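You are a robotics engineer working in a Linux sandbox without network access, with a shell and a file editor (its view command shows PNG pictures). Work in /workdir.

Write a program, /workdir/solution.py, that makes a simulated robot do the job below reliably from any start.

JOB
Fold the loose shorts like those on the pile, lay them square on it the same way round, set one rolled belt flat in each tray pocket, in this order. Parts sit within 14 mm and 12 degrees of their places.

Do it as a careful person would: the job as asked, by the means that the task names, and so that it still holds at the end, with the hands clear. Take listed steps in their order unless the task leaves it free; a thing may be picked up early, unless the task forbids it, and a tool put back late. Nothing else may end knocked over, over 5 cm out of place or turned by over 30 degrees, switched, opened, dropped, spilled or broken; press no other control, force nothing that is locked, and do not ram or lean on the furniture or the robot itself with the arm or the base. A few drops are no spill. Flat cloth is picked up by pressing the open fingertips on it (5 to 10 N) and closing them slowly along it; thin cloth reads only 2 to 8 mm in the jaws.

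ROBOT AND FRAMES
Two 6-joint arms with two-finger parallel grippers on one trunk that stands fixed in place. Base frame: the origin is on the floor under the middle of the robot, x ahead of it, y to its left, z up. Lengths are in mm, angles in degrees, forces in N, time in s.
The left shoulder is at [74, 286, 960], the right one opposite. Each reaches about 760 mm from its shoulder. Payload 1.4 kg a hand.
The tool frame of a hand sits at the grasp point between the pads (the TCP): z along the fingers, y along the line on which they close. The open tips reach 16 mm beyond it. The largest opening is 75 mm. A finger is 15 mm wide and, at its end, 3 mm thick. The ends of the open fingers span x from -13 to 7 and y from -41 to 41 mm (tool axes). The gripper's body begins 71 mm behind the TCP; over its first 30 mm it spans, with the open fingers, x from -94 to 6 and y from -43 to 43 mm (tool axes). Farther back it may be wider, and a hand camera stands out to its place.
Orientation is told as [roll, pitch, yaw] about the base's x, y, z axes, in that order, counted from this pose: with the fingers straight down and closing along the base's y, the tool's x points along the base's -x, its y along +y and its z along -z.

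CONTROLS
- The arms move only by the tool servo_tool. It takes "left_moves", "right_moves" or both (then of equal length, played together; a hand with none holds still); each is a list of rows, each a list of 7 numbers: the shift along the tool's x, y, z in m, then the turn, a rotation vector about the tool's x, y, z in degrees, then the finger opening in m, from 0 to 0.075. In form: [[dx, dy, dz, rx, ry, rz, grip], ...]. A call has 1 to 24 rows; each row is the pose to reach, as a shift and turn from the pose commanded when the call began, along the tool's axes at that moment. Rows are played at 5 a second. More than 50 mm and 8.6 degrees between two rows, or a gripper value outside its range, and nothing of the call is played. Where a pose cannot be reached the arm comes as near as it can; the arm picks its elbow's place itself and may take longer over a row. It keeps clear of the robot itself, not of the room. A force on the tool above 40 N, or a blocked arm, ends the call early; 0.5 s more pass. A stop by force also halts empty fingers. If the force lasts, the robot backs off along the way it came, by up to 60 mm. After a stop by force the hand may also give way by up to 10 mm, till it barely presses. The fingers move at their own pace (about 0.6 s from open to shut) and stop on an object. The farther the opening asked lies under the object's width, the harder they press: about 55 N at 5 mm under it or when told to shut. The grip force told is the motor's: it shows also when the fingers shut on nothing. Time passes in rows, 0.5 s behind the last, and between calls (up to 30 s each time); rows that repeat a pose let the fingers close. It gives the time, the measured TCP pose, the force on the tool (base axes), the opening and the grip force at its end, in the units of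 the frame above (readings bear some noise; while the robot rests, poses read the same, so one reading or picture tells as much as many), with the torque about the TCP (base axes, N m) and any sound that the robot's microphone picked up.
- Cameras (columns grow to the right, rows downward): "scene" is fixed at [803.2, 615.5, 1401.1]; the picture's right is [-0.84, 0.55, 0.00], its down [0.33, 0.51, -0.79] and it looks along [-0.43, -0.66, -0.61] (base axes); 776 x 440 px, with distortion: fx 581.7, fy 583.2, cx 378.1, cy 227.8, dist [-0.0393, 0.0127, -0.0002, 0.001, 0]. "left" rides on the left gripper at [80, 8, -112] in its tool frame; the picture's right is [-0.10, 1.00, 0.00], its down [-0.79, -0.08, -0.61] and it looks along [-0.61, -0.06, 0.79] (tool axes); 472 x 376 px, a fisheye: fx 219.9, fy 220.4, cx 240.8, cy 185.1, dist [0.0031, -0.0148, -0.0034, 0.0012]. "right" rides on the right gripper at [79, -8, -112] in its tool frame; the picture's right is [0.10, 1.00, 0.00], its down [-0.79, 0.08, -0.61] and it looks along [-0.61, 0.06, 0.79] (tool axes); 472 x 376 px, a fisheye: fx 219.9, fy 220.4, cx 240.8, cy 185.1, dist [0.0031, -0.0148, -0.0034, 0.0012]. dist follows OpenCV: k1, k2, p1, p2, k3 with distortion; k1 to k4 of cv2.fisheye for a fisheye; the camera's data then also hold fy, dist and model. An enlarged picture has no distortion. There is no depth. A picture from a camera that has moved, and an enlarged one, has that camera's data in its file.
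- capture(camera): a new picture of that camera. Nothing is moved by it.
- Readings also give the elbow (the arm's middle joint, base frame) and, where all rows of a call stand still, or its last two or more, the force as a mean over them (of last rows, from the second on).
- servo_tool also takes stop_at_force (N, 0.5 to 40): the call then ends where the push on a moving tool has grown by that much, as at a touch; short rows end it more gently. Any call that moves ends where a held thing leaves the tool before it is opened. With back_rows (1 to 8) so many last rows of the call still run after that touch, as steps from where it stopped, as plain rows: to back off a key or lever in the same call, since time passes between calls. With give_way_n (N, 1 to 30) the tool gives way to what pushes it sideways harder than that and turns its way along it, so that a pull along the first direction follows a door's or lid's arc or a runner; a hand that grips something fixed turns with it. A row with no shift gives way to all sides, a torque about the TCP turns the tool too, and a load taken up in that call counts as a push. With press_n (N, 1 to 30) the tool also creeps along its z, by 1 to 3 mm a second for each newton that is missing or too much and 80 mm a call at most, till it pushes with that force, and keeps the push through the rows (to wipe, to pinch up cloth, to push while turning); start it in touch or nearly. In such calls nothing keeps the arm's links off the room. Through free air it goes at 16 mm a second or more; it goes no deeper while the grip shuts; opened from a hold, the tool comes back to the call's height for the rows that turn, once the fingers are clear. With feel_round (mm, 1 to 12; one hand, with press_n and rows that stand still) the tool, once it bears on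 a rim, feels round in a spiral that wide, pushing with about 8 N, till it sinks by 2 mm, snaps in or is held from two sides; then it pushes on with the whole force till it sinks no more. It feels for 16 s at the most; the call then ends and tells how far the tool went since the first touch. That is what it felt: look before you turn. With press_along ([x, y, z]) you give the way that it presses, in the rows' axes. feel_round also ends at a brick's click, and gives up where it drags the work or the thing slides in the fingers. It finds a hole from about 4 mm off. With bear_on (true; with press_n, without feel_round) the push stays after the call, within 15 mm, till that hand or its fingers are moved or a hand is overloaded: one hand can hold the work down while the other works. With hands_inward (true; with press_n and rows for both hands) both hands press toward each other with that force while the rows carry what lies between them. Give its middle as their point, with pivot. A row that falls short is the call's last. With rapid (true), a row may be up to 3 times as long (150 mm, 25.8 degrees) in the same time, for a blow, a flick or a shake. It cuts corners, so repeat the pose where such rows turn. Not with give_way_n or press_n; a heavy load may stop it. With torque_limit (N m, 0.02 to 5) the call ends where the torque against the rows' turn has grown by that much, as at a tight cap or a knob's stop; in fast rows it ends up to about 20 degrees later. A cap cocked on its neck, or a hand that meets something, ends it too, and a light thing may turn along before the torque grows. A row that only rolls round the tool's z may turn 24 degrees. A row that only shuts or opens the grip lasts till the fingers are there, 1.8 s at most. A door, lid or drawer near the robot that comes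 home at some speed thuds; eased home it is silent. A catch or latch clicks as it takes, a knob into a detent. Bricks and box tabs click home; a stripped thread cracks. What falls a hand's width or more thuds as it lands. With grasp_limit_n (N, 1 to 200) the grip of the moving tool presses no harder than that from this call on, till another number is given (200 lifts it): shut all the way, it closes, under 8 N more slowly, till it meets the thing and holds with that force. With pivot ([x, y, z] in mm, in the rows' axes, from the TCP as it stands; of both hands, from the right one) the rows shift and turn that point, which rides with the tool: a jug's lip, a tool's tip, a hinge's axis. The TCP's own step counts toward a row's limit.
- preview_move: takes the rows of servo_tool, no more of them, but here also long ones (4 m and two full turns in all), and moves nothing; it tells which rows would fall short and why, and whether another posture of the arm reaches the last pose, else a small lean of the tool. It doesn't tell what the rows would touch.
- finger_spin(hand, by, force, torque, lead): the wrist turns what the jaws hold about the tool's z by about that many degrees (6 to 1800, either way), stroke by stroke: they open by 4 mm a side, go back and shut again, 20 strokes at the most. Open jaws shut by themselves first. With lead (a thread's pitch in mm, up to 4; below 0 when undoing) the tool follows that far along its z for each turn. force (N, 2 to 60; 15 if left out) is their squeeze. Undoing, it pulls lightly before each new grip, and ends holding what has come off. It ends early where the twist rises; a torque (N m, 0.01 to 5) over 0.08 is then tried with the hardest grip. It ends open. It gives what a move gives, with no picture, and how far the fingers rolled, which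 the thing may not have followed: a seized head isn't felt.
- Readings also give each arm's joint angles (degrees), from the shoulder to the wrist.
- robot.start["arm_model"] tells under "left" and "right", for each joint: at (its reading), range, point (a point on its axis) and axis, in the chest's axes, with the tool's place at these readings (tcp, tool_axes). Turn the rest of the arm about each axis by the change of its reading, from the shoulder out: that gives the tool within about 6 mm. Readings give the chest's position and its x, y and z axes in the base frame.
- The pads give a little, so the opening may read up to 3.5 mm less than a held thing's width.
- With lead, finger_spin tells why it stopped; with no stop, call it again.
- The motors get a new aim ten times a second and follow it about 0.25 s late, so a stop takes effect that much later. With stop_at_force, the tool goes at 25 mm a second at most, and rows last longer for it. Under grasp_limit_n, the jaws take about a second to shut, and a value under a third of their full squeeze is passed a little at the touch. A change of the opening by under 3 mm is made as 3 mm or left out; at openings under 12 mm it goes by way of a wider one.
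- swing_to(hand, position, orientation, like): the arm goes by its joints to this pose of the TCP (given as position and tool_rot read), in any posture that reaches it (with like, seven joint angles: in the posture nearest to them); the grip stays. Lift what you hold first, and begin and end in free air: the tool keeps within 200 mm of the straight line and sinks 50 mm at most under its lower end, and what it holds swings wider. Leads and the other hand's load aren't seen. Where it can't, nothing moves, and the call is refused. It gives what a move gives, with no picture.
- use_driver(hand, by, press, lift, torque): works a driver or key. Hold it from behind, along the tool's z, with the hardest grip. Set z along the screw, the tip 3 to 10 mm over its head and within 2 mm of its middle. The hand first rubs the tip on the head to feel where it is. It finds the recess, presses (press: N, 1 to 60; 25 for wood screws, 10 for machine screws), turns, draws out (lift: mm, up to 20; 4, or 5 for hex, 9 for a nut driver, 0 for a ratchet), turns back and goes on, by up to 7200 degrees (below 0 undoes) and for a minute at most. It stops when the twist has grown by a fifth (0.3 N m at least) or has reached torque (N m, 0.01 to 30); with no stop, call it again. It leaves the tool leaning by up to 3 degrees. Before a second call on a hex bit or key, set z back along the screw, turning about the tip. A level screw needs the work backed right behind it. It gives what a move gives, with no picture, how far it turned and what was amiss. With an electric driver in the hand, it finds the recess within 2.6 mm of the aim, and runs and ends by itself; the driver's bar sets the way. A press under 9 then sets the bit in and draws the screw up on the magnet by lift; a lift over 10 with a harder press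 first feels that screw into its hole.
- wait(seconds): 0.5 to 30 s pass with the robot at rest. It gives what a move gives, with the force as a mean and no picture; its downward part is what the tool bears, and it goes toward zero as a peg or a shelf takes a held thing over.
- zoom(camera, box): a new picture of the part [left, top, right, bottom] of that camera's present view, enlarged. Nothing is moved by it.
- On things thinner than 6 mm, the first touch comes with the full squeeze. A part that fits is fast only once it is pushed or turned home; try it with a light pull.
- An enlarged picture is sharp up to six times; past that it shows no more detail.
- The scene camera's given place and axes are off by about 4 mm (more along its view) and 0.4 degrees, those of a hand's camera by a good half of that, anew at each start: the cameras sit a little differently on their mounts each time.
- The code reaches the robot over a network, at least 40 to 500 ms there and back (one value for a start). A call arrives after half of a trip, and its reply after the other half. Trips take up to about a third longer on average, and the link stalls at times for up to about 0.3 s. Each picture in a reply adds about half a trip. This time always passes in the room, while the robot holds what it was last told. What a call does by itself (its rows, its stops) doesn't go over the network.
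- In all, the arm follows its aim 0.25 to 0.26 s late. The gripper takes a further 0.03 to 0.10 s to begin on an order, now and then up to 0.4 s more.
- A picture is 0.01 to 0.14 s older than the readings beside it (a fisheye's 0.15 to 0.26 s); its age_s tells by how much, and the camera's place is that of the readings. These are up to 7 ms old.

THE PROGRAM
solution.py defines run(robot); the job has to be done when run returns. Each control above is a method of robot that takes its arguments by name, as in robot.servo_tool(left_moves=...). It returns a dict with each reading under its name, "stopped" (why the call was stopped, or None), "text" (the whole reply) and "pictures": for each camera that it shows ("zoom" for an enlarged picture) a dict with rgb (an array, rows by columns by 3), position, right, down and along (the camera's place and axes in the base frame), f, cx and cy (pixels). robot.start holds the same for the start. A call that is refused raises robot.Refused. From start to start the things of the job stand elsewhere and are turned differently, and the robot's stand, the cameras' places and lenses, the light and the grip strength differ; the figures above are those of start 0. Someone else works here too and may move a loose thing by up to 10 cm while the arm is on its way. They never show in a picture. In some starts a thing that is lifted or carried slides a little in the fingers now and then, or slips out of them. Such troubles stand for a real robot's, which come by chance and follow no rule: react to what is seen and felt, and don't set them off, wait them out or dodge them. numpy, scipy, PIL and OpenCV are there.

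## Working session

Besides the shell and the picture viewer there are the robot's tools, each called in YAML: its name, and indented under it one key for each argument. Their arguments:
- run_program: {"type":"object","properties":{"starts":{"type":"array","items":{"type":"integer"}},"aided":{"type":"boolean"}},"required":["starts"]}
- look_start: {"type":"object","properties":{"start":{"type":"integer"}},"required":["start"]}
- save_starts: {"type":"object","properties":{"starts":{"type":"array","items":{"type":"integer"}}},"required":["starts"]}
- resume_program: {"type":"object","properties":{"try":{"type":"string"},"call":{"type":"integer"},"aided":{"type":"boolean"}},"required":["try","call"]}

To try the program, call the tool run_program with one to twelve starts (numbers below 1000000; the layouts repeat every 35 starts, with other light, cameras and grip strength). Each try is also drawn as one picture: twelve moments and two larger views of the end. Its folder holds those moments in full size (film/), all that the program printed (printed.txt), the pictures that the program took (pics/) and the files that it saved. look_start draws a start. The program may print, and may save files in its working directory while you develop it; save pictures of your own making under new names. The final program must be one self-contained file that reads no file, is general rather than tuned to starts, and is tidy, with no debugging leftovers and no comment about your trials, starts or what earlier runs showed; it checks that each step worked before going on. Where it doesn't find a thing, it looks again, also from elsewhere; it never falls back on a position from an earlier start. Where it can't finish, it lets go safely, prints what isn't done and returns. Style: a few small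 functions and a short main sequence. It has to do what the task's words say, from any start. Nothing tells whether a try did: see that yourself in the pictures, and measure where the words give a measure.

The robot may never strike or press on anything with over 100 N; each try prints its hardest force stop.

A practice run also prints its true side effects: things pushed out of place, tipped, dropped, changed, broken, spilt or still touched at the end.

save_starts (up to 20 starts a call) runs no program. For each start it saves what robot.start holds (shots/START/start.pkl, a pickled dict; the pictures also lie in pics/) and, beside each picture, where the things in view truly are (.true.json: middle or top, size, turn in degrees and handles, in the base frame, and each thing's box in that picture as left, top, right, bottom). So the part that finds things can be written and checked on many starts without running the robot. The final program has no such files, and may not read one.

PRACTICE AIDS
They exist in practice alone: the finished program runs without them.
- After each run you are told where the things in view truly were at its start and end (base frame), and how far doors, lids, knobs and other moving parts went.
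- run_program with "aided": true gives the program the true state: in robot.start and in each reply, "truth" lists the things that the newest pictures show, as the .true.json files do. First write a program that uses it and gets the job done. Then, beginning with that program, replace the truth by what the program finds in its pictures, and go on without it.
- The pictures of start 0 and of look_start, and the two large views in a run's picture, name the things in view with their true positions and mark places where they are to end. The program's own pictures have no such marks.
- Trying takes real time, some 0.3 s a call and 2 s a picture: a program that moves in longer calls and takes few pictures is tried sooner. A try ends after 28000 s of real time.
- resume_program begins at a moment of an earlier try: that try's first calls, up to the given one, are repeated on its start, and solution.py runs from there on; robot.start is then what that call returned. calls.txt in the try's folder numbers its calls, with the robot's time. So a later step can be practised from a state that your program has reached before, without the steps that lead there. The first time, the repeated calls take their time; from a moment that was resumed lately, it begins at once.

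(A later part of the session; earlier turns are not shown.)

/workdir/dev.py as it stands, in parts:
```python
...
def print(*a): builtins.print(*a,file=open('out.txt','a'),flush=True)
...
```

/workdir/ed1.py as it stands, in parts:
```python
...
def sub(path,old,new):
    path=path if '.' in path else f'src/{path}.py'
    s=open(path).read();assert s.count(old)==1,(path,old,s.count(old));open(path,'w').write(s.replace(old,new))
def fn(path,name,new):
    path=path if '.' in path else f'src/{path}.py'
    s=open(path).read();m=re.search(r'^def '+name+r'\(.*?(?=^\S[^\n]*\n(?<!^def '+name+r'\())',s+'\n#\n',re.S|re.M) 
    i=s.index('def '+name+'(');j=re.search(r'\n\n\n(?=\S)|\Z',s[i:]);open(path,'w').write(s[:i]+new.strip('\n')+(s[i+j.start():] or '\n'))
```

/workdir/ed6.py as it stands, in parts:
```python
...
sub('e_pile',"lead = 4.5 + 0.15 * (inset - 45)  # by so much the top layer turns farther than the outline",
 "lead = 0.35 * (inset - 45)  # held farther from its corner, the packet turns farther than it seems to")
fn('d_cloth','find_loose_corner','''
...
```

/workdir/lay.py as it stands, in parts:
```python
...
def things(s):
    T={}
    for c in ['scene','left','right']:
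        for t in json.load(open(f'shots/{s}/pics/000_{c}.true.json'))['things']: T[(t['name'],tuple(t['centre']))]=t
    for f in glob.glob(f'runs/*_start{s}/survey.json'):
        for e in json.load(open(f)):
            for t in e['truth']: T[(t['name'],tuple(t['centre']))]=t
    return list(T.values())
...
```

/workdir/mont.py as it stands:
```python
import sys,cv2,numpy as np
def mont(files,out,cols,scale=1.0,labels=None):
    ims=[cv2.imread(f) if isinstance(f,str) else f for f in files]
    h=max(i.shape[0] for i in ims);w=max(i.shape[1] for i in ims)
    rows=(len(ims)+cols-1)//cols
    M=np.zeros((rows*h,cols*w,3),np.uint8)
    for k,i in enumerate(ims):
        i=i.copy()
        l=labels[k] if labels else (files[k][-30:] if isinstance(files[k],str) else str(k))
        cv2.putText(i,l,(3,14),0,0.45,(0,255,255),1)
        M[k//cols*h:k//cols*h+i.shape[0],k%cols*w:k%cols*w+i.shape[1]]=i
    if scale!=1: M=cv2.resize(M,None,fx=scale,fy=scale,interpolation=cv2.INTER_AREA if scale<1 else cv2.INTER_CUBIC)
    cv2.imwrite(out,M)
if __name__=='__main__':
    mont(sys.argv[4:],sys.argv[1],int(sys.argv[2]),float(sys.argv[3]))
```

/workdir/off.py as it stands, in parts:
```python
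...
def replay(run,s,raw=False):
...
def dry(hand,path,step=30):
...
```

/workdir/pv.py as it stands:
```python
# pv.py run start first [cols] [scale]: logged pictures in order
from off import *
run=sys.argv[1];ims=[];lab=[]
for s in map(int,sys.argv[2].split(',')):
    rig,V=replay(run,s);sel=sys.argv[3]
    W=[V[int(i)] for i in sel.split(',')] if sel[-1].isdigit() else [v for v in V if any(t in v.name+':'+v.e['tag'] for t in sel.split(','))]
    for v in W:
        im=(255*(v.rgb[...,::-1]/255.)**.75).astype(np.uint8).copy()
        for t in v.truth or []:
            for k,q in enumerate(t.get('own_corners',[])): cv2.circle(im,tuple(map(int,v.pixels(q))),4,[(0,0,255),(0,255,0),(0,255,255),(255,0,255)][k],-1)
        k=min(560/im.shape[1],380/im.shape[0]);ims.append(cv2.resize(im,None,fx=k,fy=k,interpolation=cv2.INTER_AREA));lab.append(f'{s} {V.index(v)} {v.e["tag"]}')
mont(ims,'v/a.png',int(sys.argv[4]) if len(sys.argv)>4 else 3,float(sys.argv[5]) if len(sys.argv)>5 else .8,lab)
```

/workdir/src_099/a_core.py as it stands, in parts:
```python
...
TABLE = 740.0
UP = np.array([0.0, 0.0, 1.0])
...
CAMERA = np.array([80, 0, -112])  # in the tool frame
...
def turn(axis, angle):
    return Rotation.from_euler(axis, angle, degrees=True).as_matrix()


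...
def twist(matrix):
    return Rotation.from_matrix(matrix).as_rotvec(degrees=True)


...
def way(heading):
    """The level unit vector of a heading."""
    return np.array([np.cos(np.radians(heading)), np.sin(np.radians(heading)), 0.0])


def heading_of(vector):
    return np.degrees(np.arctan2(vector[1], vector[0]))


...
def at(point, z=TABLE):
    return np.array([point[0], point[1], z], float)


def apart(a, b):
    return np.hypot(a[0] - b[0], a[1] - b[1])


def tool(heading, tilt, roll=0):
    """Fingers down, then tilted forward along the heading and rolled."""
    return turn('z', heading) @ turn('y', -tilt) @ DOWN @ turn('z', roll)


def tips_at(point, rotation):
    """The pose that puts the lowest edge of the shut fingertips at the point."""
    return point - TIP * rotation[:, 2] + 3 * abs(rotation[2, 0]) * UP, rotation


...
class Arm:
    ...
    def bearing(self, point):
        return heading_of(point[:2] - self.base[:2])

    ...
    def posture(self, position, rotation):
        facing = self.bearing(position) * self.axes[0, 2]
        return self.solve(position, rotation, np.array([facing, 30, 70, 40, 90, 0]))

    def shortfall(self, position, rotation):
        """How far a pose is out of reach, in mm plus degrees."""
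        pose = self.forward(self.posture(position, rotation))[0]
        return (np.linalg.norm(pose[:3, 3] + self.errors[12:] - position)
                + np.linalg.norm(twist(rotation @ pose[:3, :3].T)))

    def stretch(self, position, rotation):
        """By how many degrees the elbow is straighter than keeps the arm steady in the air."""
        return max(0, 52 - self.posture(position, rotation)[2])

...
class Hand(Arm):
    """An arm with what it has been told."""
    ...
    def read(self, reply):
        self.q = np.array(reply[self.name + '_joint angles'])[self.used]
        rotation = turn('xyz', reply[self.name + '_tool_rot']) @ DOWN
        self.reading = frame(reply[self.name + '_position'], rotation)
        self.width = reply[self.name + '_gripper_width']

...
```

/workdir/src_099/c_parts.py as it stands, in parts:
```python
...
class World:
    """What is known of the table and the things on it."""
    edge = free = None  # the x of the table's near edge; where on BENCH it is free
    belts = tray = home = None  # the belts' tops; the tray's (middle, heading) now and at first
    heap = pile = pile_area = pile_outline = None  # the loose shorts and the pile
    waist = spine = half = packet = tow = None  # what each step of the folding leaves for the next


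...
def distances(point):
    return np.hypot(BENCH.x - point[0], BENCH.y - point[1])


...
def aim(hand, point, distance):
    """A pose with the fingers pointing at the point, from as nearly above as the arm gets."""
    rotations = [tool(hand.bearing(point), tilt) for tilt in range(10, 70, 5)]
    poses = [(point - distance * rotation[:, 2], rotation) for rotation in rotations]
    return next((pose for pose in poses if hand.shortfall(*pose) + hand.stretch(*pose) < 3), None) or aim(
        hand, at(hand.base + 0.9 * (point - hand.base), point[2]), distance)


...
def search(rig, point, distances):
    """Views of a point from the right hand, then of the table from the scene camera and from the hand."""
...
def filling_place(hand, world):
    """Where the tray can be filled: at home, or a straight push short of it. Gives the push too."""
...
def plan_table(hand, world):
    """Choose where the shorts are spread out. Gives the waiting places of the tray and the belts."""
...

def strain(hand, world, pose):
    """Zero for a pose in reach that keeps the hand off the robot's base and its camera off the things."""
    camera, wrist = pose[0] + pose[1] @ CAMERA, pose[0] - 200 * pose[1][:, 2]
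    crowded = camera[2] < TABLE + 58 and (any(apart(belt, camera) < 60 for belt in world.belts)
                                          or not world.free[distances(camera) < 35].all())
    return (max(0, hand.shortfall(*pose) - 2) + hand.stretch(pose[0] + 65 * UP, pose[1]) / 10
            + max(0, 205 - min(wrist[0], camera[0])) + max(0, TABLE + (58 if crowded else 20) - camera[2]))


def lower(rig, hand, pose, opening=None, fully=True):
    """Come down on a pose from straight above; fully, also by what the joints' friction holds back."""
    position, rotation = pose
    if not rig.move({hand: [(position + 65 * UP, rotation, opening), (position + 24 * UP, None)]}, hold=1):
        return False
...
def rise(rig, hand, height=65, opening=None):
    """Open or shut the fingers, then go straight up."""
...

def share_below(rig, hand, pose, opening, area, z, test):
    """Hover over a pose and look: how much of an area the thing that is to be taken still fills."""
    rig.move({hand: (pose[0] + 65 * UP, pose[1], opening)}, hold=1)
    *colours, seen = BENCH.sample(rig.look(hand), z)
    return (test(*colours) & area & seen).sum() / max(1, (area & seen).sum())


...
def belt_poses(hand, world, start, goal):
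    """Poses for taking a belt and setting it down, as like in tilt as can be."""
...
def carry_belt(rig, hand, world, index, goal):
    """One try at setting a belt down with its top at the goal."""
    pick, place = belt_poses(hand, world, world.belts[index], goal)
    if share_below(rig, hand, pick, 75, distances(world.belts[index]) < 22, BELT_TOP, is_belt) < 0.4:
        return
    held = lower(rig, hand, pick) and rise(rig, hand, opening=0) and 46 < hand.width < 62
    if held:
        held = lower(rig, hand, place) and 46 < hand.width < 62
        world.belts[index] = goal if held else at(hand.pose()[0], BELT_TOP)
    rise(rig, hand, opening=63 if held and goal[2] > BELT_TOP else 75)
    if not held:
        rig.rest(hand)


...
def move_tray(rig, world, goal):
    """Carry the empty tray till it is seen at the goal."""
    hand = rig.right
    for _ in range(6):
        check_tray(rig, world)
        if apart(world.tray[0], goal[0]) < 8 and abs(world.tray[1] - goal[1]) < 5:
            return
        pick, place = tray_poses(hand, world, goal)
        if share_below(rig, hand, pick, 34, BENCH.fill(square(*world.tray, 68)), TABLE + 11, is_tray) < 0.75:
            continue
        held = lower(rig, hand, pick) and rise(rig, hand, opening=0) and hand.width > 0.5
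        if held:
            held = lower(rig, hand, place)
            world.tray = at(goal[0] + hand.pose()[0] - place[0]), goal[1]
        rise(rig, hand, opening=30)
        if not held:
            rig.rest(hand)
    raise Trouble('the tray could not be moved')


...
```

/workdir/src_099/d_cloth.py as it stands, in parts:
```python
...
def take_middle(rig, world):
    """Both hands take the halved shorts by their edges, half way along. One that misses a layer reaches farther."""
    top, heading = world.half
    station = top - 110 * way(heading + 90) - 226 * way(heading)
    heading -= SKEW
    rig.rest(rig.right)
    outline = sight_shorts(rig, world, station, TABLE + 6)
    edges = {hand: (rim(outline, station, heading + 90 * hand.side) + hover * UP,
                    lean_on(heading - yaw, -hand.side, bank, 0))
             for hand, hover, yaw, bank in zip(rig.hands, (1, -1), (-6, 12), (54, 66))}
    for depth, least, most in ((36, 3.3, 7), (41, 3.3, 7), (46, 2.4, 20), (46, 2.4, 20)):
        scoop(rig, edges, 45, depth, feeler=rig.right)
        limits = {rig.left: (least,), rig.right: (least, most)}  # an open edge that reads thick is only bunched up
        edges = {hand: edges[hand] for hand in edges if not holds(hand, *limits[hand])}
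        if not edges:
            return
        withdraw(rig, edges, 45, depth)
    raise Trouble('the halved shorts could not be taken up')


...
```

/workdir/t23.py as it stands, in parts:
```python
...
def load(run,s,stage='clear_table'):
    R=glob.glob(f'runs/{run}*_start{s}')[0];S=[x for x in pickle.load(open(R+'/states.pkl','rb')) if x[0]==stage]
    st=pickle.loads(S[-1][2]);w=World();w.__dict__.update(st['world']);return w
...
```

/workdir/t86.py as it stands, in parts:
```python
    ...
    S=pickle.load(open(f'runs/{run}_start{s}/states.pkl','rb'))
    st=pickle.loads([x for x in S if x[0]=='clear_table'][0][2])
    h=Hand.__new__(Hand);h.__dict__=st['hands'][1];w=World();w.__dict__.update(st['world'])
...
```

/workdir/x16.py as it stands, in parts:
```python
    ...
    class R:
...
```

```bash
cd /workdir; python3 - <<'E'
import glob,re
for f in sorted(glob.glob('runs/09[0-9]_start*/out.txt')+glob.glob('runs/08[5-9]_start*/out.txt')):
    t=open(f).read()
    m=re.search(r'== take_middle(.*?)== fold_across',t,re.S)
    if not m: continue
    ws=re.findall(r'      w (\S+) (\S+)',m.group(1))
    if len(ws)>1 or '!!' in m.group(1):
        r=re.search(r'RESULT centre (\[.*?\])',t);l=re.findall(r'lie_of.*\[(\S+ +\S+) *\]\)',t)
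        print(f[5:-8],ws,'STOP' if '!!' in m.group(1) else '',r and r.group(1),l[:2])
    else: print(f[5:-8].replace('_start',':'),'/'.join(ws[0]) if ws else '',end='; ')
E
```

```text
085:0 4.2/6.3; 085:14 6.9/4.0; 085:18 8.4/4.8; 085:2 4.2/4.8; 085:5 4.2/2.6; 086:12 11.4/8.2; 086_start27 [('44.8', '44.8'), ('4.8', '4.5')]  [-15, 8, 22] ['268.9 304.', '261.1 297.9']
086:31 4.8/4.1; 086:40 6.7/4.4; 086:49 4.8/7.6; 088_start56 [('3.7', '4.2'), ('7.0', '4.4'), ('6.8', '4.4')]  [-6, 16, 20] ['275.  300.9', '253.4 271.2']
088_start69 [('4.2', '1.9'), ('4.8', '6.5')]  [1, 23, 21] ['264.5 298.9', '277.8 273.6']
088:74 3.7/3.6; 092:43 3.8/5.7; 092_start45 [('4.7', '2.3'), ('8.6', '3.9')]  [-4, 25, 20] ['273.6 303.3', '256.9 277.8']
092:46 4.3/3.5; 092:50 2.7/3.4; 093:144 5.5/4.4; 093_start51 [('2.2', '4.8'), ('4.3', '4.8')]  [-7, 16, 21] ['269.3 301.2', '274.1 287.2']
093_start52 [('2.5', '4.1'), ('4.0', '4.1')]  [-18, 17, 19] ['269.8 300.7', '271.1 297.2']
093:54 3.6/4.5; 093:55 9.0/8.3; 093:57 4.8/8.1; 093:58 6.6/4.2; 093:59 4.5/6.3; 093:60 3.9/4.9; 093:61 7.4/4.9; 093:63 4.2/4.2; 093:77 3.8/4.6; 094:67 6.9/5.1; 094:68 7.6/5.3; 094:71 7.4/4.1; 094:72 4.3/4.3; 094:76 4.6/4.2; 094:89 7.2/5.3; 094:90 8.2/4.4; 095_start100 [('4.3', '8.8'), ('4.3', '4.8')]  [-16, 29, 20] ['268.2 301.5', '264.  290.5']
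095:101 9.0/4.0; 095:104 8.6/4.6; 095_start110 [('1.9', '4.2'), ('3.0', '4.2'), ('4.5', '4.2')]  [-41, 24, 19] ['268.6 299.', '273.  278.6']
095:130 7.3/5.0; 095:79 3.8/4.6; 095_start82 [('7.0', '7.8'), ('7.0', '6.2')]  [-18, 23, 20] ['269.8 299.1', '259.7 282.9']
095:83 4.4/6.5; 095:84 8.4/6.8; 095:88 4.3/4.3; 095:91 7.5/3.6; 095:97 4.0/6.8; 096:105 7.4/3.7; 096:106 4.6/4.3; 096:108 8.6/4.0; 096:111 4.8/5.2; 096:119 4.9/5.6; 096:126 7.8/5.1; 096:135 5.5/4.4; 096:145 5.1/4.3; 096:146 4.7/4.3; 096:154 3.7/4.8; 096:165 4.3/4.5; 096:179 5.4/5.1; 099:151 8.8/6.3; 099:152 8.8/5.2; 099:153 5.5/6.2; 099:156 7.6/4.0; 099:160 7.3/5.7; 099_start162 [('4.3', '7.2'), ('4.3', '6.0')]  [-1, 26, 19] ['273.4 302.4', '259.6 307.4']
099:163 6.9/3.4; 099:164 7.8/5.2; 099:167 5.2/6.4; 099:168 4.8/6.2; 099_start189 [('5.8', '3.1'), ('5.8', '2.3'), ('5.8', '3.1')] STOP [8, 13, 23] ['277.5 313.9', '334.5 305.8']
```

```bash
cd /workdir; cat coll.py | head -60; for f in runs/075_start18 runs/085_start4 runs/086_start39; do echo $f; grep -B2 -A2 "meet the robot" $f/out.txt | cut -c1-260 | head -8; done; python3 - <<'E'
from off import *
rig,V=replay('099',158)
for v in V:
    if 'share' in v.e['tag']: print(v.e['t'],v.e['pose']['right'][0],v.e['pose']['right'][1][:,2],v.q)
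print(rig.right.limits)
import pickle
S=pickle.load(open(f'runs/099_start158/states.pkl','rb'))
st=pickle.loads([x for x in S if x[0]=='clear_table'][0][2])
h=Hand.__new__(Hand);h.__dict__=st['hands'][1];w=World();w.__dict__.update(st['world'])
top=w.belts[3];print(w.belts,w.tray)
for swing in (0,-45,45,-90,90,-135,135):
    row=[]
    for tilt in range(-15,56,5):
        heading=h.bearing(top)+swing
        pose=tips_at(top+5*way(heading)-15*UP,tool(heading,tilt));row.append(int(strain(h,w,pose)))
    print(swing,int(heading),row)
E
python3 pv.py 099 158 share_below,peek 4 0.8
```

```text
from t32 import *
RAD=np.load('v/radii.npy');_t=np.linspace(0,1,15)[:,None]
def gap(P):
    c=[chain(h,h.posture(*P[h])) for h in P];f=lambda c:c[:,:1]*(1-_t)+c[:,1:]*_t
    return int((np.linalg.norm(f(c[0])[:,None,:,None]-f(c[1])[None,:,None,:],axis=-1).min((2,3))-RAD[:,None]-RAD[None]).min())
runs/075_start18
== take_spine t 322.3 real 623
339 find_spine ( ) -> ([674.1 110.4 740. ] [308. 117. 740.] 0.4)
   !! 348.5 servo_tool None ["right hand out of reach, approached as far as the arm can: row 6 (row 6: the arm would meet the robot's body; short by 8.0 mm and 1.0 degrees)"]
350 pinch ( right [308. 117. 740.] R 75) -> False
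      w 0.0 74.9
--
396 pinch ( right [308. 110. 740.] R 72) -> True
      w 0.0 2.9
runs/085_start4
386 pinch ( right [325.9 167.  740. ] R 72) -> True
      w 0.0 4.0
   !! 387.6 servo_tool None ["right hand out of reach, approached as far as the arm can: row 4 (row 4: the arm would meet the robot's body; short by 4.0 mm and 6.0 degrees)"]
   !! 392.4 servo_tool None ['left hand out of reach, approached as far as the arm can: row 3 (row 3: the arm would meet the other arm; short by 24.0 mm and 0.0 degrees)']
   !! 393.2 servo_tool None ['left hand out of reach, approached as far as the arm can: row 1 (row 1: the arm would meet the other arm; short by 10.0 mm and 0.0 degrees)']
runs/086_start39
== take_spine t 409.6 real 1199
426 find_spine ( ) -> ([681.9 169.3 740. ] [336. 183. 740.] -0.8)
   !! 437.1 servo_tool None ["right hand out of reach, approached as far as the arm can: row 4 (row 4: the arm would meet the robot's body; short by 5.0 mm and 1.0 degrees)"]
439 pinch ( right [336. 183. 740.] R 75) -> False
      w 0.0 74.9
   !! 443.2 servo_tool None ["right hand out of reach, approached as far as the arm can: row 3 (row 3: the arm would meet the robot's body; short by 4.0 mm and 0.0 degrees)"]
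445 pinch ( right [335.9 176.  740. ] R 72) -> False
      w 0.0 71.8
160.0 [ 225.19 -155.09  843.27] [ 0.05  0.5  -0.87] [ 30.9 -12.8 150.4  25.   66.6 -49.1]
178.4 [ 226.42 -155.81  843.13] [ 0.05  0.49 -0.87] [ 30.6 -12.5 150.1  25.3  66.6 -49.5]
196.6 [ 226.2  -154.88  844.26] [ 0.05  0.49 -0.87] [ 31.  -12.8 150.1  25.2  66.9 -48.9]
214.8 [ 226.02 -154.99  843.7 ] [ 0.04  0.5  -0.87] [ 30.8 -12.4 149.9  25.4  66.5 -49.3]
233.1 [ 224.61 -155.09  843.14] [ 0.04  0.5  -0.87] [ 30.8 -12.7 150.3  25.3  66.3 -49.3]
251.2 [ 226.52 -154.99  843.61] [ 0.05  0.5  -0.87] [ 30.8 -12.4 149.9  25.3  66.6 -49.2]
[[-145.  170.]
 [ -85.  115.]
 [  27.  169.]
 [ -84.   84.]
 [  10.  170.]
 [-115.  115.]]
[array([305.9 ,  -3.27, 776.  ]), array([389.18, -67.29, 776.  ]), array([461.93, 175.02, 776.  ]), array([ 223.86, -152.94,  776.  ])] (array([547.86, -71.99, 751.  ]), np.float64(16.838820217557938))
0 40 [10, 20, 29, 38, 46, 54, 61, 67, 73, 78, 82, 91, 104, 132, 159]
-45 -4 [20, 32, 44, 55, 66, 76, 86, 94, 102, 109, 114, 119, 129, 154, 179]
45 85 [0, 0, 0, 0, 0, 0, 0, 0, 0, 0, 0, 0, 0, 13, 26]
-90 -49 [6, 14, 22, 29, 36, 43, 49, 55, 60, 64, 68, 71, 80, 105, 129]
90 130 [20, 8, 0, 0, 0, 0, 0, 0, 0, 0, 0, 0, 1, 17, 34]
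-135 -94 [0, 0, 3, 6, 9, 12, 15, 18, 20, 23, 26, 29, 32, 35, 37]
135 175 [41, 23, 6, 4, 7, 9, 12, 15, 18, 21, 24, 27, 30, 32, 35]
```

View /workdir/runs/099_start158/film.png

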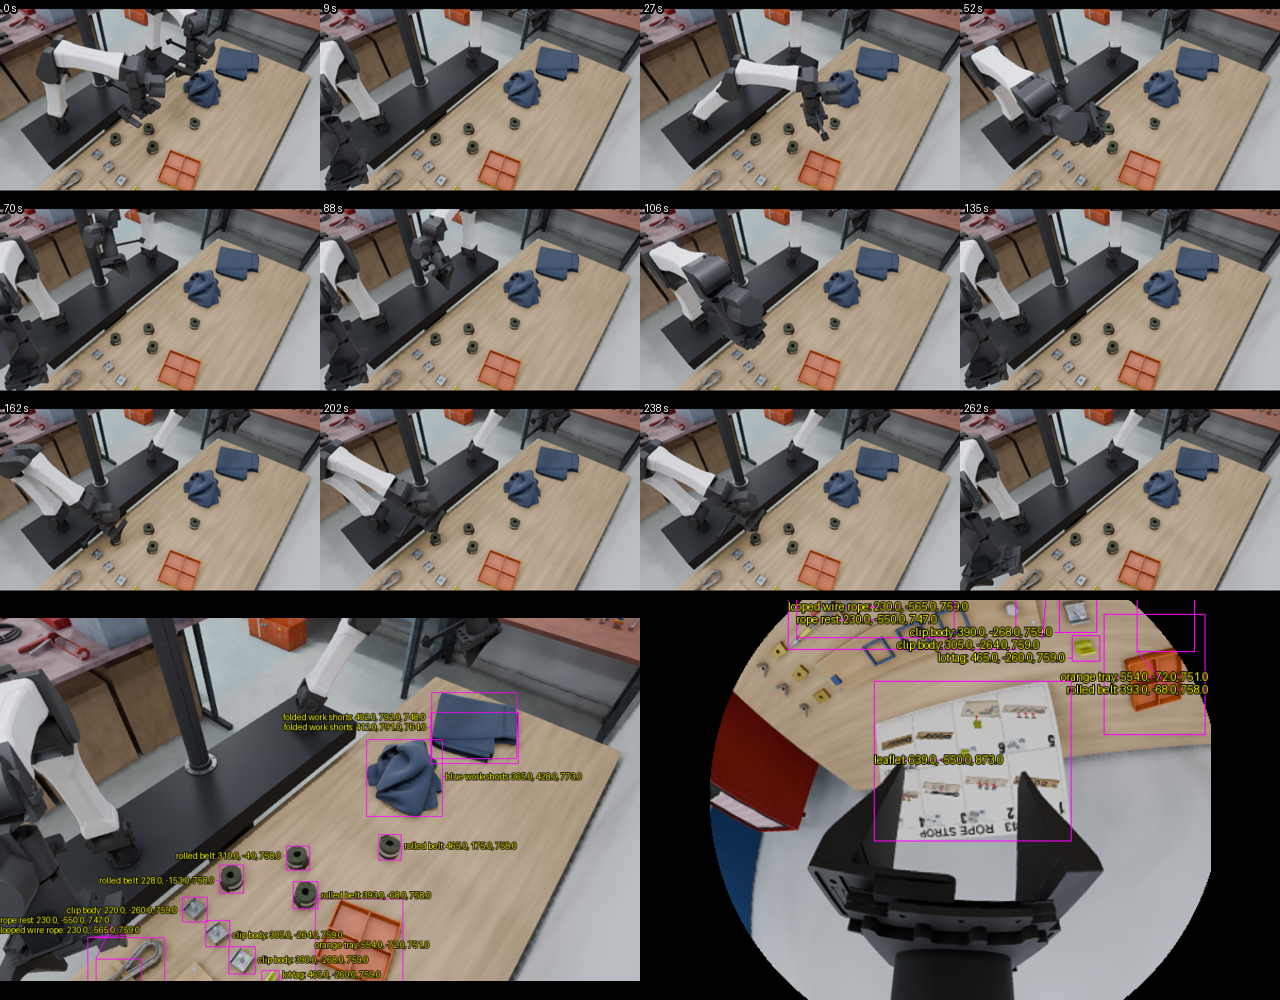

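```bash
cd /workdir; cat ed1.py; cat > t87.py <<'E'
from off import *
import re
for run in sys.argv[1].split(','):
  for f in sorted(glob.glob(f'runs/{run}_start*/out.txt')):
    t=open(f).read();m=re.findall(r'lie_of \(..\) -> \(\[(.*?)\] (\S+) \[(.*?)\]\)',t)
    if len(m)<4: continue
    g=lambda x:(np.array(x[0].split(),float),float(x[1]),np.array(x[2].split(),float))
    p,k,r=g(m[0]),g(m[1]),g(m[-1]);R=re.search(r'RESULT centre (\[.*?\])',t)
    tr=re.findall(r'turn expected (\S+) seen (\S+) rigid (\S+)',t)
    print(f[5:-8],'pile',p[0][:2].round(),round(p[1]),'packet size',(k[2]-p[2]).round(),'| off',((r[0]-p[0])@turn('z',p[1]))[:2].round(),'ang',round(r[1]-p[1],1),'size',(r[2]-p[2]).round(),R and R.group(1),'need',round(p[1]-k[1]),' '.join('/'.join(str(round(float(x))) for x in y) for y in tr))
E
python3 t87.py 095,096,099
```

```text
import re
def sub(path,old,new):
    path=path if '.' in path else f'src/{path}.py'
    s=open(path).read();assert s.count(old)==1,(path,old,s.count(old));open(path,'w').write(s.replace(old,new))
def fn(path,name,new):
    path=path if '.' in path else f'src/{path}.py'
    s=open(path).read();m=re.search(r'^def '+name+r'\(.*?(?=^\S[^\n]*\n(?<!^def '+name+r'\())',s+'\n#\n',re.S|re.M) 
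    i=s.index('def '+name+'(');j=re.search(r'\n\n\n(?=\S)|\Z',s[i:]);open(path,'w').write(s[:i]+new.strip('\n')+(s[i+j.start():] or '\n'))
095_start100 pile [502. 860.] -2 packet size [ -4. -11.] | off [-8.  8.] ang 0.7 size [-7.  8.] [-16, 29, 20] need -1 -55/-54/-50 -22/-22/-15 0/-3/-1 5/0/4
095_start101 pile [488. 777.] -10 packet size [ 2. 11.] | off [-9.  5.] ang -1.4 size [ 8. 25.] [-21, 30, 20] need -13 -64/-69/-62 -35/-42/-35 -24/-17/-13 3/-1/4
095_start104 pile [448. 884.] 0 packet size [-0. -1.] | off [-13.   2.] ang -4.9 size [ 2. 16.] [-24, 25, 21] need -4 -57/-56/-50 -25/-28/-20 -9/-5/-1 12/-2/8
095_start110 pile [529. 435.] -3 packet size [  4. -20.] | off [-22.   3.] ang -3.9 size [28.  9.] [-41, 24, 19] need -8 -90/-75/-72 -48/-38/-37 -2/-8/-3 5/-8/0
095_start130 pile [522. 671.] -7 packet size [-16. -11.] | off [-11.  -7.] ang -2.8 size [-2. 10.] [-21, 17, 20] need -10 -81/-79/-72 -43/-46/-40 -20/-17/-14 3/-4/6
095_start79 pile [455. 735.] -24 packet size [-8.  0.] | off [-12.  10.] ang -1.4 size [ 4. 24.] [-27, 36, 19] need -24 -44/-48/-46 -34/-40/-39 -30/-27/-24 -9/-13/-9
095_start82 pile [551. 666.] 2 packet size [-10. -16.] | off [-8. -1.] ang -0.4 size [-3. -2.] [-18, 23, 20] need -2 -84/-77/-73 -37/-39/-34 -11/-13/-8 4/-6/5
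095_start83 pile [624. 648.] -1 packet size [-15. -14.] | off [ -9. -10.] ang -1.3 size [-2. 11.] [-18, 2, 20] need -2 -80/-77/-70 -39/-40/-35 -11/-13/-10 5/-2/2
095_start84 pile [413. 936.] 7 packet size [-22. -12.] | off [ 2. 18.] ang 0.3 size [19. 22.] [-3, 54, 21] need 4 -36/-16/-11 -3/-5/5 7/3/15 8/-4/16
095_start88 pile [411. 796.] 23 packet size [ -4. -20.] | off [-13.  -3.] ang -2.5 size [-4.  4.] [-22, 14, 19] need 20 -51/-49/-44 -10/-17/-10 6/5/11 27/21/30
095_start91 pile [508. 592.] 9 packet size [-21.  11.] | off [0. 9.] ang 4.5 size [ 4. 29.] [-10, 36, 19] need 9 -76/-76/-68 -27/-30/-27 -4/-12/-2 -1/-8/5
095_start97 pile [491. 842.] -3 packet size [-9.  2.] | off [-13.  -6.] ang -3.4 size [-4. 22.] [-21, 20, 19] need -4 -52/-57/-53 -28/-35/-28 -17/-10/-6 11/4/10
096_start105 pile [501. 578.] -5 packet size [-11.  -1.] | off [-7. -4.] ang -2.0 size [-6. 12.] [-14, 20, 20] need -9 -81/-78/-70 -52/-52/-46 -31/-28/-22 -12/-14/-6
096_start106 pile [472. 588.] -1 packet size [  6. -16.] | off [-11.  -0.] ang -3.6 size [10. 11.] [-17, 18, 20] need -7 -78/-70/-67 -45/-45/-45 -27/-23/-21 -7/-9/-4
096_start108 pile [515. 655.] 11 packet size [-3. 12.] | off [-2. -3.] ang -2.3 size [ 0. 23.] [-13, 22, 20] need 11 -73/-72/-67 -29/-35/-33 -15/-14/-12 2/-5/6
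096_start111 pile [488. 882.] -1 packet size [ -6. -12.] | off [-14.  -6.] ang -3.9 size [-1. 16.] [-20, 16, 20] need -2 -56/-50/-46 -30/-27/-20 -12/-5/-2 3/-5/5
096_start119 pile [414. 937.] 7 packet size [-14. -20.] | off [ 1. 11.] ang 2.7 size [24. 26.] [-9, 35, 20] need 7 -47/-34/-31 -20/-10/-6 9/6/10 0/-3/8
096_start126 pile [509. 591.] 9 packet size [-17.  -0.] | off [-0.  3.] ang 1.6 size [-7.  7.] [-10, 26, 19] need 5 -85/-80/-73 -36/-36/-33 -14/-19/-10 -12/-18/-6
096_start135 pile [504. 857.] -2 packet size [ -2. -17.] | off [-0. 10.] ang 2.7 size [6. 6.] [-16, 36, 20] need -10 -69/-59/-53 -39/-32/-24 -13/-12/-6 -12/-18/-5
096_start145 pile [530. 433.] -3 packet size [-10.  -9.] | off [-8.  2.] ang -3.5 size [-1. 10.] [-19, 26, 20] need -4 -84/-73/-69 -49/-43/-38 -17/-17/-12 -10/-12/-6
096_start146 pile [490. 880.] -1 packet size [ -2. -10.] | off [-13.  -1.] ang -5.6 size [ 7. 11.] [-16, 17, 20] need -2 -54/-52/-50 -30/-29/-24 -15/-7/-3 4/1/7
096_start154 pile [412. 936.] 7 packet size [-22. -26.] | off [  0. -14.] ang -0.9 size [20. 15.] [-7, 5, 20] need 6 -53/-52/-51 -24/-23/-22 -9/-3/-1 7/0/9
096_start165 pile [522. 669.] -7 packet size [-14.  -2.] | off [-10. -10.] ang -4.5 size [-3. 19.] [-19, 10, 20] need -9 -75/-72/-66 -45/-50/-43 -33/-27/-22 -9/-9/-4
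096_start179 pile [490. 842.] 5 packet size [  5. -10.] | off [-12.  -3.] ang -5.7 size [10. 13.] [-27, 17, 20] need 0 -58/-58/-54 -31/-34/-27 -18/-9/-5 6/3/12
099_start151 pile [476. 663.] 8 packet size [-10.   0.] | off [0. 6.] ang 4.3 size [ 3. 20.] [-9, 34, 19] need 5 -71/-73/-65 -41/-45/-40 -16/-18/-11 -4/-13/1
099_start152 pile [554. 664.] 1 packet size [-13.  -7.] | off [-2.  7.] ang 4.2 size [ 1. 11.] [-5, 28, 19] need -2 -80/-78/-72 -48/-49/-43 -24/-22/-18 -7/-14/-2
099_start153 pile [623. 648.] -1 packet size [-9.  5.] | off [4. 4.] ang 3.7 size [16. 22.] [-6, 33, 20] need -4 -90/-82/-76 -49/-43/-36 -22/-18/-13 -3/-7/0
099_start156 pile [492. 678.] -24 packet size [  4. -13.] | off [ 0. 12.] ang 2.7 size [15. 14.] [-2, 36, 20] need -30 -57/-57/-51 -54/-59/-52 -44/-36/-32 -24/-24/-20
099_start160 pile [524. 657.] -18 packet size [2. 1.] | off [ 7. 11.] ang 3.1 size [20. 17.] [-8, 41, 19] need -24 -69/-67/-64 -55/-55/-50 -39/-31/-30 -18/-22/-17
099_start162 pile [407. 742.] 11 packet size [-14.   5.] | off [ 1. -2.] ang 2.2 size [ 1. 19.] [-1, 26, 19] need 10 -52/-56/-55 -29/-34/-33 -10/-8/-8 6/3/9
099_start163 pile [548. 564.] -1 packet size [5. 3.] | off [-4.  9.] ang 2.3 size [ 5. 22.] [-16, 41, 20] need -6 -84/-77/-73 -56/-52/-45 -28/-26/-20 -11/-19/-8
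099_start164 pile [541. 626.] 12 packet size [-19.   3.] | off [-1.  5.] ang 3.2 size [-1. 24.] [-14, 33, 19] need 10 -80/-74/-68 -40/-41/-33 -11/-13/-6 2/-7/6
099_start167 pile [488. 844.] -3 packet size [-13.  -3.] | off [ 5. 15.] ang 4.6 size [22. 24.] [-1, 41, 20] need -5 -52/-55/-51 -34/-36/-29 -18/-10/-5 2/0/7
099_start168 pile [474. 668.] -6 packet size [11. -4.] | off [ 1. -6.] ang -0.5 size [11. 10.] [-10, 20, 20] need -9 -63/-60/-60 -44/-48/-49 -27/-26/-26 -13/-14/-12
099_start189 pile [414. 938.] 7 packet size [57. -8.] | off [ 1. -2.] ang -4.9 size [58.  6.] [8, 13, 23] need -4 -63/-73/-76 -47/-54/-60 -31/-23/-27 -10/-18/-10
```

```bash
cd /workdir; cat > t88.py <<'E'
from off import *
import pickle
seen={}
for f in sorted(glob.glob('runs/09[2-9]_start*/states.pkl')+glob.glob('runs/08[5-8]_start*/states.pkl'))[::-1]:
    s=int(f.split('start')[1].split('/')[0])
    if s%35 in seen: continue
    S=[x for x in pickle.load(open(f,'rb')) if x[0]=='clear_table']
    if not S: continue
    st=pickle.loads(S[0][2]);h=Hand.__new__(Hand);h.__dict__=st['hands'][1];w=World();w.__dict__.update(st['world']);w.barred=[]
    seen[s%35]=1
    spot,spots=plan_table(h,w)
    for i,b in enumerate(w.belts):
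        g=spots.get(i,at(filling_place(h,w)[0],780))
        if b[0]>290 and g[0]>290: continue
        pick,place=belt_poses(h,w,b,g)
        d=lambda p:(int(heading_of(p[1][:,1])-90),round(np.degrees(np.arccos(-p[1][2,2]))),round(strain(h,w,p),1),int(p[0][0]-90*p[1][0,2]-50*abs(p[1][0,1])))
        print(s%35,s,b[:2].round(),g[:2].round(),'pick',d(pick),'place',d(place),flush=True)
print(len(seen))
E
time python3 t88.py > v/old.txt; cat > ed7.py <<'E'
exec(open('ed1.py').read())
sub('c_parts','''    camera, wrist = pose[0] + pose[1] @ CAMERA, pose[0] - 200 * pose[1][:, 2]
''','''    camera, *parts = pose[0] + np.array([CAMERA, (0, 0, -200), (0, 45, -90), (0, -45, -90)]) @ pose[1].T
''')
sub('c_parts','''            + max(0, 205 - min(wrist[0], camera[0])) + max''','''            + max(0, 205 - min(part[0] for part in [camera, *parts])) + max''')
E
python3 ed7.py; python3 t88.py > v/new.txt; paste -d'\n' v/old.txt v/new.txt
```

```text
14 189 [260. -32.] [ 512. -290.] pick (54, 5, 0.0, 216) place (2, 5, 0.0, 505)
14 189 [260. -32.] [ 512. -290.] pick (54, 5, 0.0, 216) place (2, 5, 0.0, 505)
27 167 [281. -30.] [ 510. -418.] pick (50, 20, 0.0, 222) place (-14, 20, 0.0, 466)
27 167 [281. -30.] [ 510. -418.] pick (50, 20, 0.0, 222) place (-14, 20, 0.0, 466)
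27 167 [ 277. -119.] [ 510. -334.] pick (39, 5, 0.0, 242) place (-4, 5, 0.0, 501)
27 167 [ 277. -119.] [ 510. -334.] pick (39, 5, 0.0, 242) place (-4, 5, 0.0, 501)
22 162 [249. 150.] [ 708. -160.] pick (68, 25, np.float64(0.4), 187) place (12, 35, np.float64(3.6), 642)
22 162 [249. 150.] [ 708. -160.] pick (68, 10, np.float64(3.0), 197) place (12, 35, np.float64(3.6), 642)
18 158 [ 224. -153.] [ 460. -386.] pick (85, 30, 0.0, 170) place (-12, 30, 0.0, 402)
18 158 [ 224. -153.] [ 460. -386.] pick (-229, 30, 0.0, 217) place (-12, 30, 0.0, 402)
4 179 [283.  20.] [ 514. -332.] pick (61, 30, 0.0, 215) place (-3, 30, 0.0, 463)
4 179 [283.  20.] [ 514. -332.] pick (61, 30, 0.0, 215) place (-3, 30, 0.0, 463)
34 104 [ 269. -117.] [ 512. -336.] pick (42, 5, 0.0, 232) place (-4, 5, 0.0, 504)
34 104 [ 269. -117.] [ 512. -336.] pick (42, 5, 0.0, 232) place (-4, 5, 0.0, 504)
19 89 [ 253. -313.] [601. -23.] pick (86, 40, 0.0, 199) place (27, 40, 0.0, 521)
19 89 [ 253. -313.] [601. -23.] pick (-93, 40, np.float64(0.3), 206) place (27, 40, 0.0, 521)
2 72 [ 281. -269.] [ 344. -302.] pick (8, 0, 0.0, 278) place (0, 0, 0.0, 348)
2 72 [ 281. -269.] [ 344. -302.] pick (8, 0, 0.0, 278) place (0, 0, 0.0, 348)
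26 61 [275.  45.] [ 648. -186.] pick (60, 30, 0.0, 207) place (11, 30, 0.0, 591)
26 61 [275.  45.] [ 648. -186.] pick (60, 30, 0.0, 207) place (11, 30, 0.0, 591)
10 45 [ 288. -120.] [ 340. -302.] pick (39, 15, 0.0, 238) place (1, 15, 0.0, 316)
10 45 [ 288. -120.] [ 340. -302.] pick (39, 15, 0.0, 238) place (1, 15, 0.0, 316)
10 45 [ 255. -298.] [ 606. -134.] pick (-86, 30, 0.0, 202) place (17, 30, 0.0, 545)
10 45 [ 255. -298.] [ 606. -134.] pick (-86, 30, 0.0, 202) place (17, 30, 0.0, 545)
35
35
real	0m9.029s
user	0m6.972s
sys	0m2.156s
```

```bash
cd /workdir; cat > ed8.py <<'E'
exec(open('ed1.py').read())
fn('c_parts','strain','''
def strain(hand, world, pose):
    """Zero for a pose in reach that keeps the hand off the robot's base and its camera off the things."""
    position, rotation = pose
    camera, *body = position + np.array([CAMERA, (0, 0, -200), (0, 28, -90), (0, -28, -90)]) @ rotation.T
    crowded = camera[2] < TABLE + 58 and (any(apart(belt, camera) < 60 for belt in world.belts)
                                          or not world.free[distances(camera) < 35].all())
    blocked = sum(apart(position, place) < 25 and np.linalg.norm(twist(rotation.T @ turned)) < 22
                  for place, turned in world.blocked)
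    return (max(0, hand.shortfall(*pose) - 2) + hand.stretch(position + 65 * UP, rotation) / 10 + 8 * blocked
            + max(0, 205 - min(part[0] for part in [camera, *body]))
            + max(0, TABLE + (58 if crowded else 20) - camera[2]))
''')
sub('c_parts','''    heap = pile =''','''    blocked = ()  # the poses that a hand could not come down on
    heap = pile =''')
sub('c_parts','''def share_below(''','''def pick_up(rig, hand, world, pose):
    """Come down on a pose, shut the fingers and lift. A pose that is not reached is shunned from then on."""
    if lower(rig, hand, pose):
        return rise(rig, hand, opening=0)
    world.blocked += (pose,)
    return False


def share_below(''')
sub('c_parts','lower(rig, hand, pick) and rise(rig, hand, opening=0) and 46','pick_up(rig, hand, world, pick) and 46')
sub('c_parts','lower(rig, hand, pick) and rise(rig, hand, opening=0) and hand.width > 0.5','pick_up(rig, hand, world, pick) and hand.width > 0.5')
sub('d_cloth','((36, 3.3, 7), (41, 3.3, 7), (46, 2.4, 20), (46, 2.4, 20))','((36, 3.3, 7), (43, 3.3, 7), (50, 3.3, 20), (56, 2.4, 20))')
sub('e_pile','lead = 0.35 * (inset - 45)','lead = 0.35 * (inset - 38)')
E
python3 ed8.py; sed -i 's/;w.barred=\[\]//' t88.py; python3 t88.py > v/new.txt; diff v/old.txt v/new.txt; cat ed6.py | head -40; grep -h "!!" runs/09[2-9]_start*/out.txt | sed 's/^ *!! [0-9.]* //' | sed 's/row [0-9]*/row N/g; s/[0-9.]* mm and [0-9.]* deg/X/' | cut -c1-150 | sort | uniq -c | sort -rn
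```

```text
5c5
< 18 158 [ 224. -153.] [ 460. -386.] pick (85, 30, 0.0, 170) place (-12, 30, 0.0, 402)
---
> 18 158 [ 224. -153.] [ 460. -386.] pick (-229, 30, 0.0, 217) place (-12, 30, 0.0, 402)
exec(open('ed1.py').read())
sub('e_pile',"(290 - 190 * on_table)","(200 - 100 * on_table)")
sub('e_pile',"""            trust = np.interp(rest, [85, 280], [0.5, 1])  # over the pile, less of the packet's outline shows
            turned = expected + trust * (sight_turn(view, world.pile_outline[::4], shape, point, expected) - expected)""",
"""            turned = 0.25 * expected + 0.75 * sight_turn(view, world.pile_outline[::4], shape, point, expected)""")
sub('e_pile',"[8, 11, 0]","[4, 10, 0]")
sub('e_pile',"lead = 4.5 + 0.15 * (inset - 45)  # by so much the top layer turns farther than the outline",
 "lead = 0.35 * (inset - 45)  # held farther from its corner, the packet turns farther than it seems to")
fn('d_cloth','find_loose_corner','''
def find_loose_corner(rig, world):
    """The other corner of the waist if it shows on the right, and how far inward it lies uncovered."""
    held = rig.left.pose()[0]
    rig.move({rig.right: (at(held + [-305, -220, 0], 1000), tool(0, 5), 0)}, hold=1)
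    outline = outline_in(world, [rig.look(rig.right)], held - [300, 0, 0], TABLE + 5)
    tip = other_corner(outline, held)
    if tip is None:
        return None, 0
    along, across = ((outline - tip[:2]) @ turn('z', heading_of(held - tip))[:2, :2]).T
    return tip, across[abs(along + 22) < 8].min(initial=100)
''')
fn('d_cloth','catch_corner','''
def catch_corner(rig, world):
    """The right hand pinches the other corner of the waist; if it is covered, the shorts are turned and drawn anew."""
    right = rig.right
    for roll in (-100, -15, -120, 20, -60, -100, -60):
        tip, free = find_loose_corner(rig, world)
        if free < 32:
            rig.rest(right)
            draw_out(rig, world, roll if tip is None else max(roll, -25))
            continue
        edge = heading_of(rig.left.pose()[0] - tip)
        point = tip + 9 * way(edge) + min(10, free - 30) * way(edge + 95)
        if pinch(rig, right, point, tool(edge, right.tilt_for(point, 26) + 4), 36):
            return
        rise(rig, right, 120)
    raise Trouble('the second corner of the waist could not be pinched')
''')
fn('d_cloth','take_spine','''
def take_spine(rig, world):
    """The right hand draws the legs together and pinches both inseams; the left one pinches the waist's middle."""
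     34 servo_tool None ['right hand out of reach, approached as far as the arm can: row N (row N: the arm would meet the other arm; short by Xrees)']
     21 servo_tool stopped in row N (right hand): the held thing left the tool; the commanded pose is now the measured one []
      8 servo_tool stopped in row N (right hand): the arm was blocked; the commanded pose is now the measured one []
      7 servo_tool stopped in row N (left hand): the held thing left the tool; the commanded pose is now the measured one []
      7 servo_tool stopped in row N (left hand): the arm was blocked; the commanded pose is now the measured one []
      6 servo_tool None ["right hand out of reach, approached as far as the arm can: row N (row N: the arm would meet the robot's body; short by Xrees)"]
      5 servo_tool None ['right hand out of reach, approached as far as the arm can: row N (row N: the arm would meet the other arm; short by Xrees)', 'the ri
      3 wait stopped (right hand): the force on the tool passed its limit at 40 N (the readings are from after the stop); the commanded pose is now the measur
      1 servo_tool stopped in row N (right hand): the force on the tool passed its limit at 40 N (the readings are from after the stop); the commanded pose is
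      1 servo_tool stopped in row N (left hand): the force on the tool passed its limit at 40 N (the readings are from after the stop); the commanded pose is 
      1 servo_tool None ['the right forearm leant on something, up to 7 N']
      1 servo_tool None ['the right forearm leant on something, up to 5 N']
      1 servo_tool None ['left hand out of reach, approached as far as the arm can: row N (row N: the arm is stretched; short by Xrees)']
```

```bash
cd /workdir; for f in runs/09[2-9]_start*/out.txt; do awk -v f=$f '/^==/{st=$2} /!!/{ if ($0 !~ /held thing/) {k=substr($0,index($0,$3),95); gsub(/[0-9]+/,"N",k); c[st" | "k]++} } END{for(x in c) print f, c[x], x}' $f; done | cut -c6-190; python3 - <<'E'
from off import *
import pickle
S=pickle.load(open(f'runs/099_start158/states.pkl','rb'))
st=pickle.loads([x for x in S if x[0]=='clear_table'][0][2])
h=Hand.__new__(Hand);h.__dict__=st['hands'][1];w=World();w.__dict__.update(st['world'])
spot,spots=plan_table(h,w)
for k in range(4):
    pick,place=belt_poses(h,w,w.belts[3],spots[3]);print(pick[0],pick[1][:,2],h.posture(*pick).round(),strain(h,w,pick),pick[0]+pick[1]@CAMERA)
    print(dry(h,[aim(h,w.belts[3],170),(pick[0]+65*UP,pick[1]),pick,(pick[0]+65*UP,pick[1]),(place[0]+65*UP,place[1]),place]))
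    w.blocked+=(pick,)
E
```

```text
092_start109/out.txt 4 clear_table | servo_tool stopped in row N (right hand): the arm was blocked; the commanded pose is now the me
092_start109/out.txt 1 survey | wait stopped (right hand): the force on the tool passed its limit at N N (the readings are fro
093_start144/out.txt 1 fold_along | servo_tool stopped in row N (right hand): the arm was blocked; the commanded pose is now the m
093_start144/out.txt 1 fill_tray | servo_tool stopped in row N (right hand): the force on the tool passed its limit at N N (the 
093_start144/out.txt 1 fold_along | servo_tool stopped in row N (right hand): the arm was blocked; the commanded pose is now the me
094_start64/out.txt 9 catch_corner | servo_tool None ['right hand out of reach, approached as far as the arm can: row N (row N: the 
094_start67/out.txt 2 catch_corner | servo_tool None ['right hand out of reach, approached as far as the arm can: row N (row N: the 
094_start76/out.txt 6 catch_corner | servo_tool None ['right hand out of reach, approached as far as the arm can: row N (row N: the 
094_start76/out.txt 2 catch_corner | servo_tool None ['the right forearm leant on something, up to N N']
094_start78/out.txt 13 catch_corner | servo_tool None ['right hand out of reach, approached as far as the arm can: row N (row N: the 
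094_start89/out.txt 7 retake_corner | servo_tool stopped in row N (left hand): the arm was blocked; the commanded pose is now the mea
094_start89/out.txt 1 lay_out | servo_tool None ['left hand out of reach, approached as far as the arm can: row N (row N: the a
094_start95/out.txt 1 lay_out | servo_tool stopped in row N (right hand): the arm was blocked; the commanded pose is now the me
094_start95/out.txt 9 catch_corner | servo_tool None ['right hand out of reach, approached as far as the arm can: row N (row N: the 
095_start130/out.txt 1 fill_tray | servo_tool stopped in row N (right hand): the arm was blocked; the commanded pose is now the me
096_start179/out.txt 2 survey | wait stopped (right hand): the force on the tool passed its limit at N N (the readings are fro
099_start158/out.txt 6 clear_table | servo_tool None ["right hand out of reach, approached as far as the arm can: row N (row N: the 
099_start189/out.txt 1 take_middle | servo_tool stopped in row N (left hand): the force on the tool passed its limit at N N (the re
[ 225.81 -155.22  776.36] [-0.32  0.38 -0.87] [  28.   15.  142.   29.   61. -104.] 0.0 [ 307.24 -250.43  833.35]
(8, 9, [[40, -16, 126, 59, 89, 0], [28, 3, 136, 47, 60, -103], [28, 15, 142, 29, 60, -103], [28, 3, 136, 47, 60, -103], [-12, 22, 114, 13, 90, 0], [-12, 31, 118, 0, 90, 0]])
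[ 221.52 -150.2   777.2 ] [-0.06  0.07 -1.  ] [ 49.  12. 145.  22.  85. -82.] 0.0 [ 279.66 -218.19  881.8 ]
(8, 7, [[40, -16, 126, 59, 89, 0], [48, 0, 138, 41, 85, -81], [48, 12, 144, 22, 85, -81], [48, 0, 138, 41, 85, -81], [-12, 43, 76, 54, 89, 0], [-12, 49, 82, 43, 89, 0]])
[ 225.81 -155.22  776.36] [-0.32  0.38 -0.87] [  28.   15.  142.   29.   61. -104.] 8.0 [ 307.24 -250.43  833.35]
(8, 9, [[40, -16, 126, 59, 89, 0], [28, 3, 136, 47, 60, -103], [28, 15, 142, 29, 60, -103], [28, 3, 136, 47, 60, -103], [-12, 22, 114, 13, 90, 0], [-12, 31, 118, 0, 90, 0]])
[ 224.25 -147.96  777.  ] [ 0.  0. -1.] [ 48.  19. 136.  25.  90. -37.] 8.666168242768435 [ 218.03 -227.72  889.  ]
(8, 9, [[40, -16, 126, 59, 89, 0], [48, 7, 130, 41, 89, -37], [48, 18, 136, 24, 89, -37], [48, 7, 130, 41, 89, -37], [-12, 49, 67, 63, 89, 0], [-12, 54, 73, 52, 89, 0]])
```

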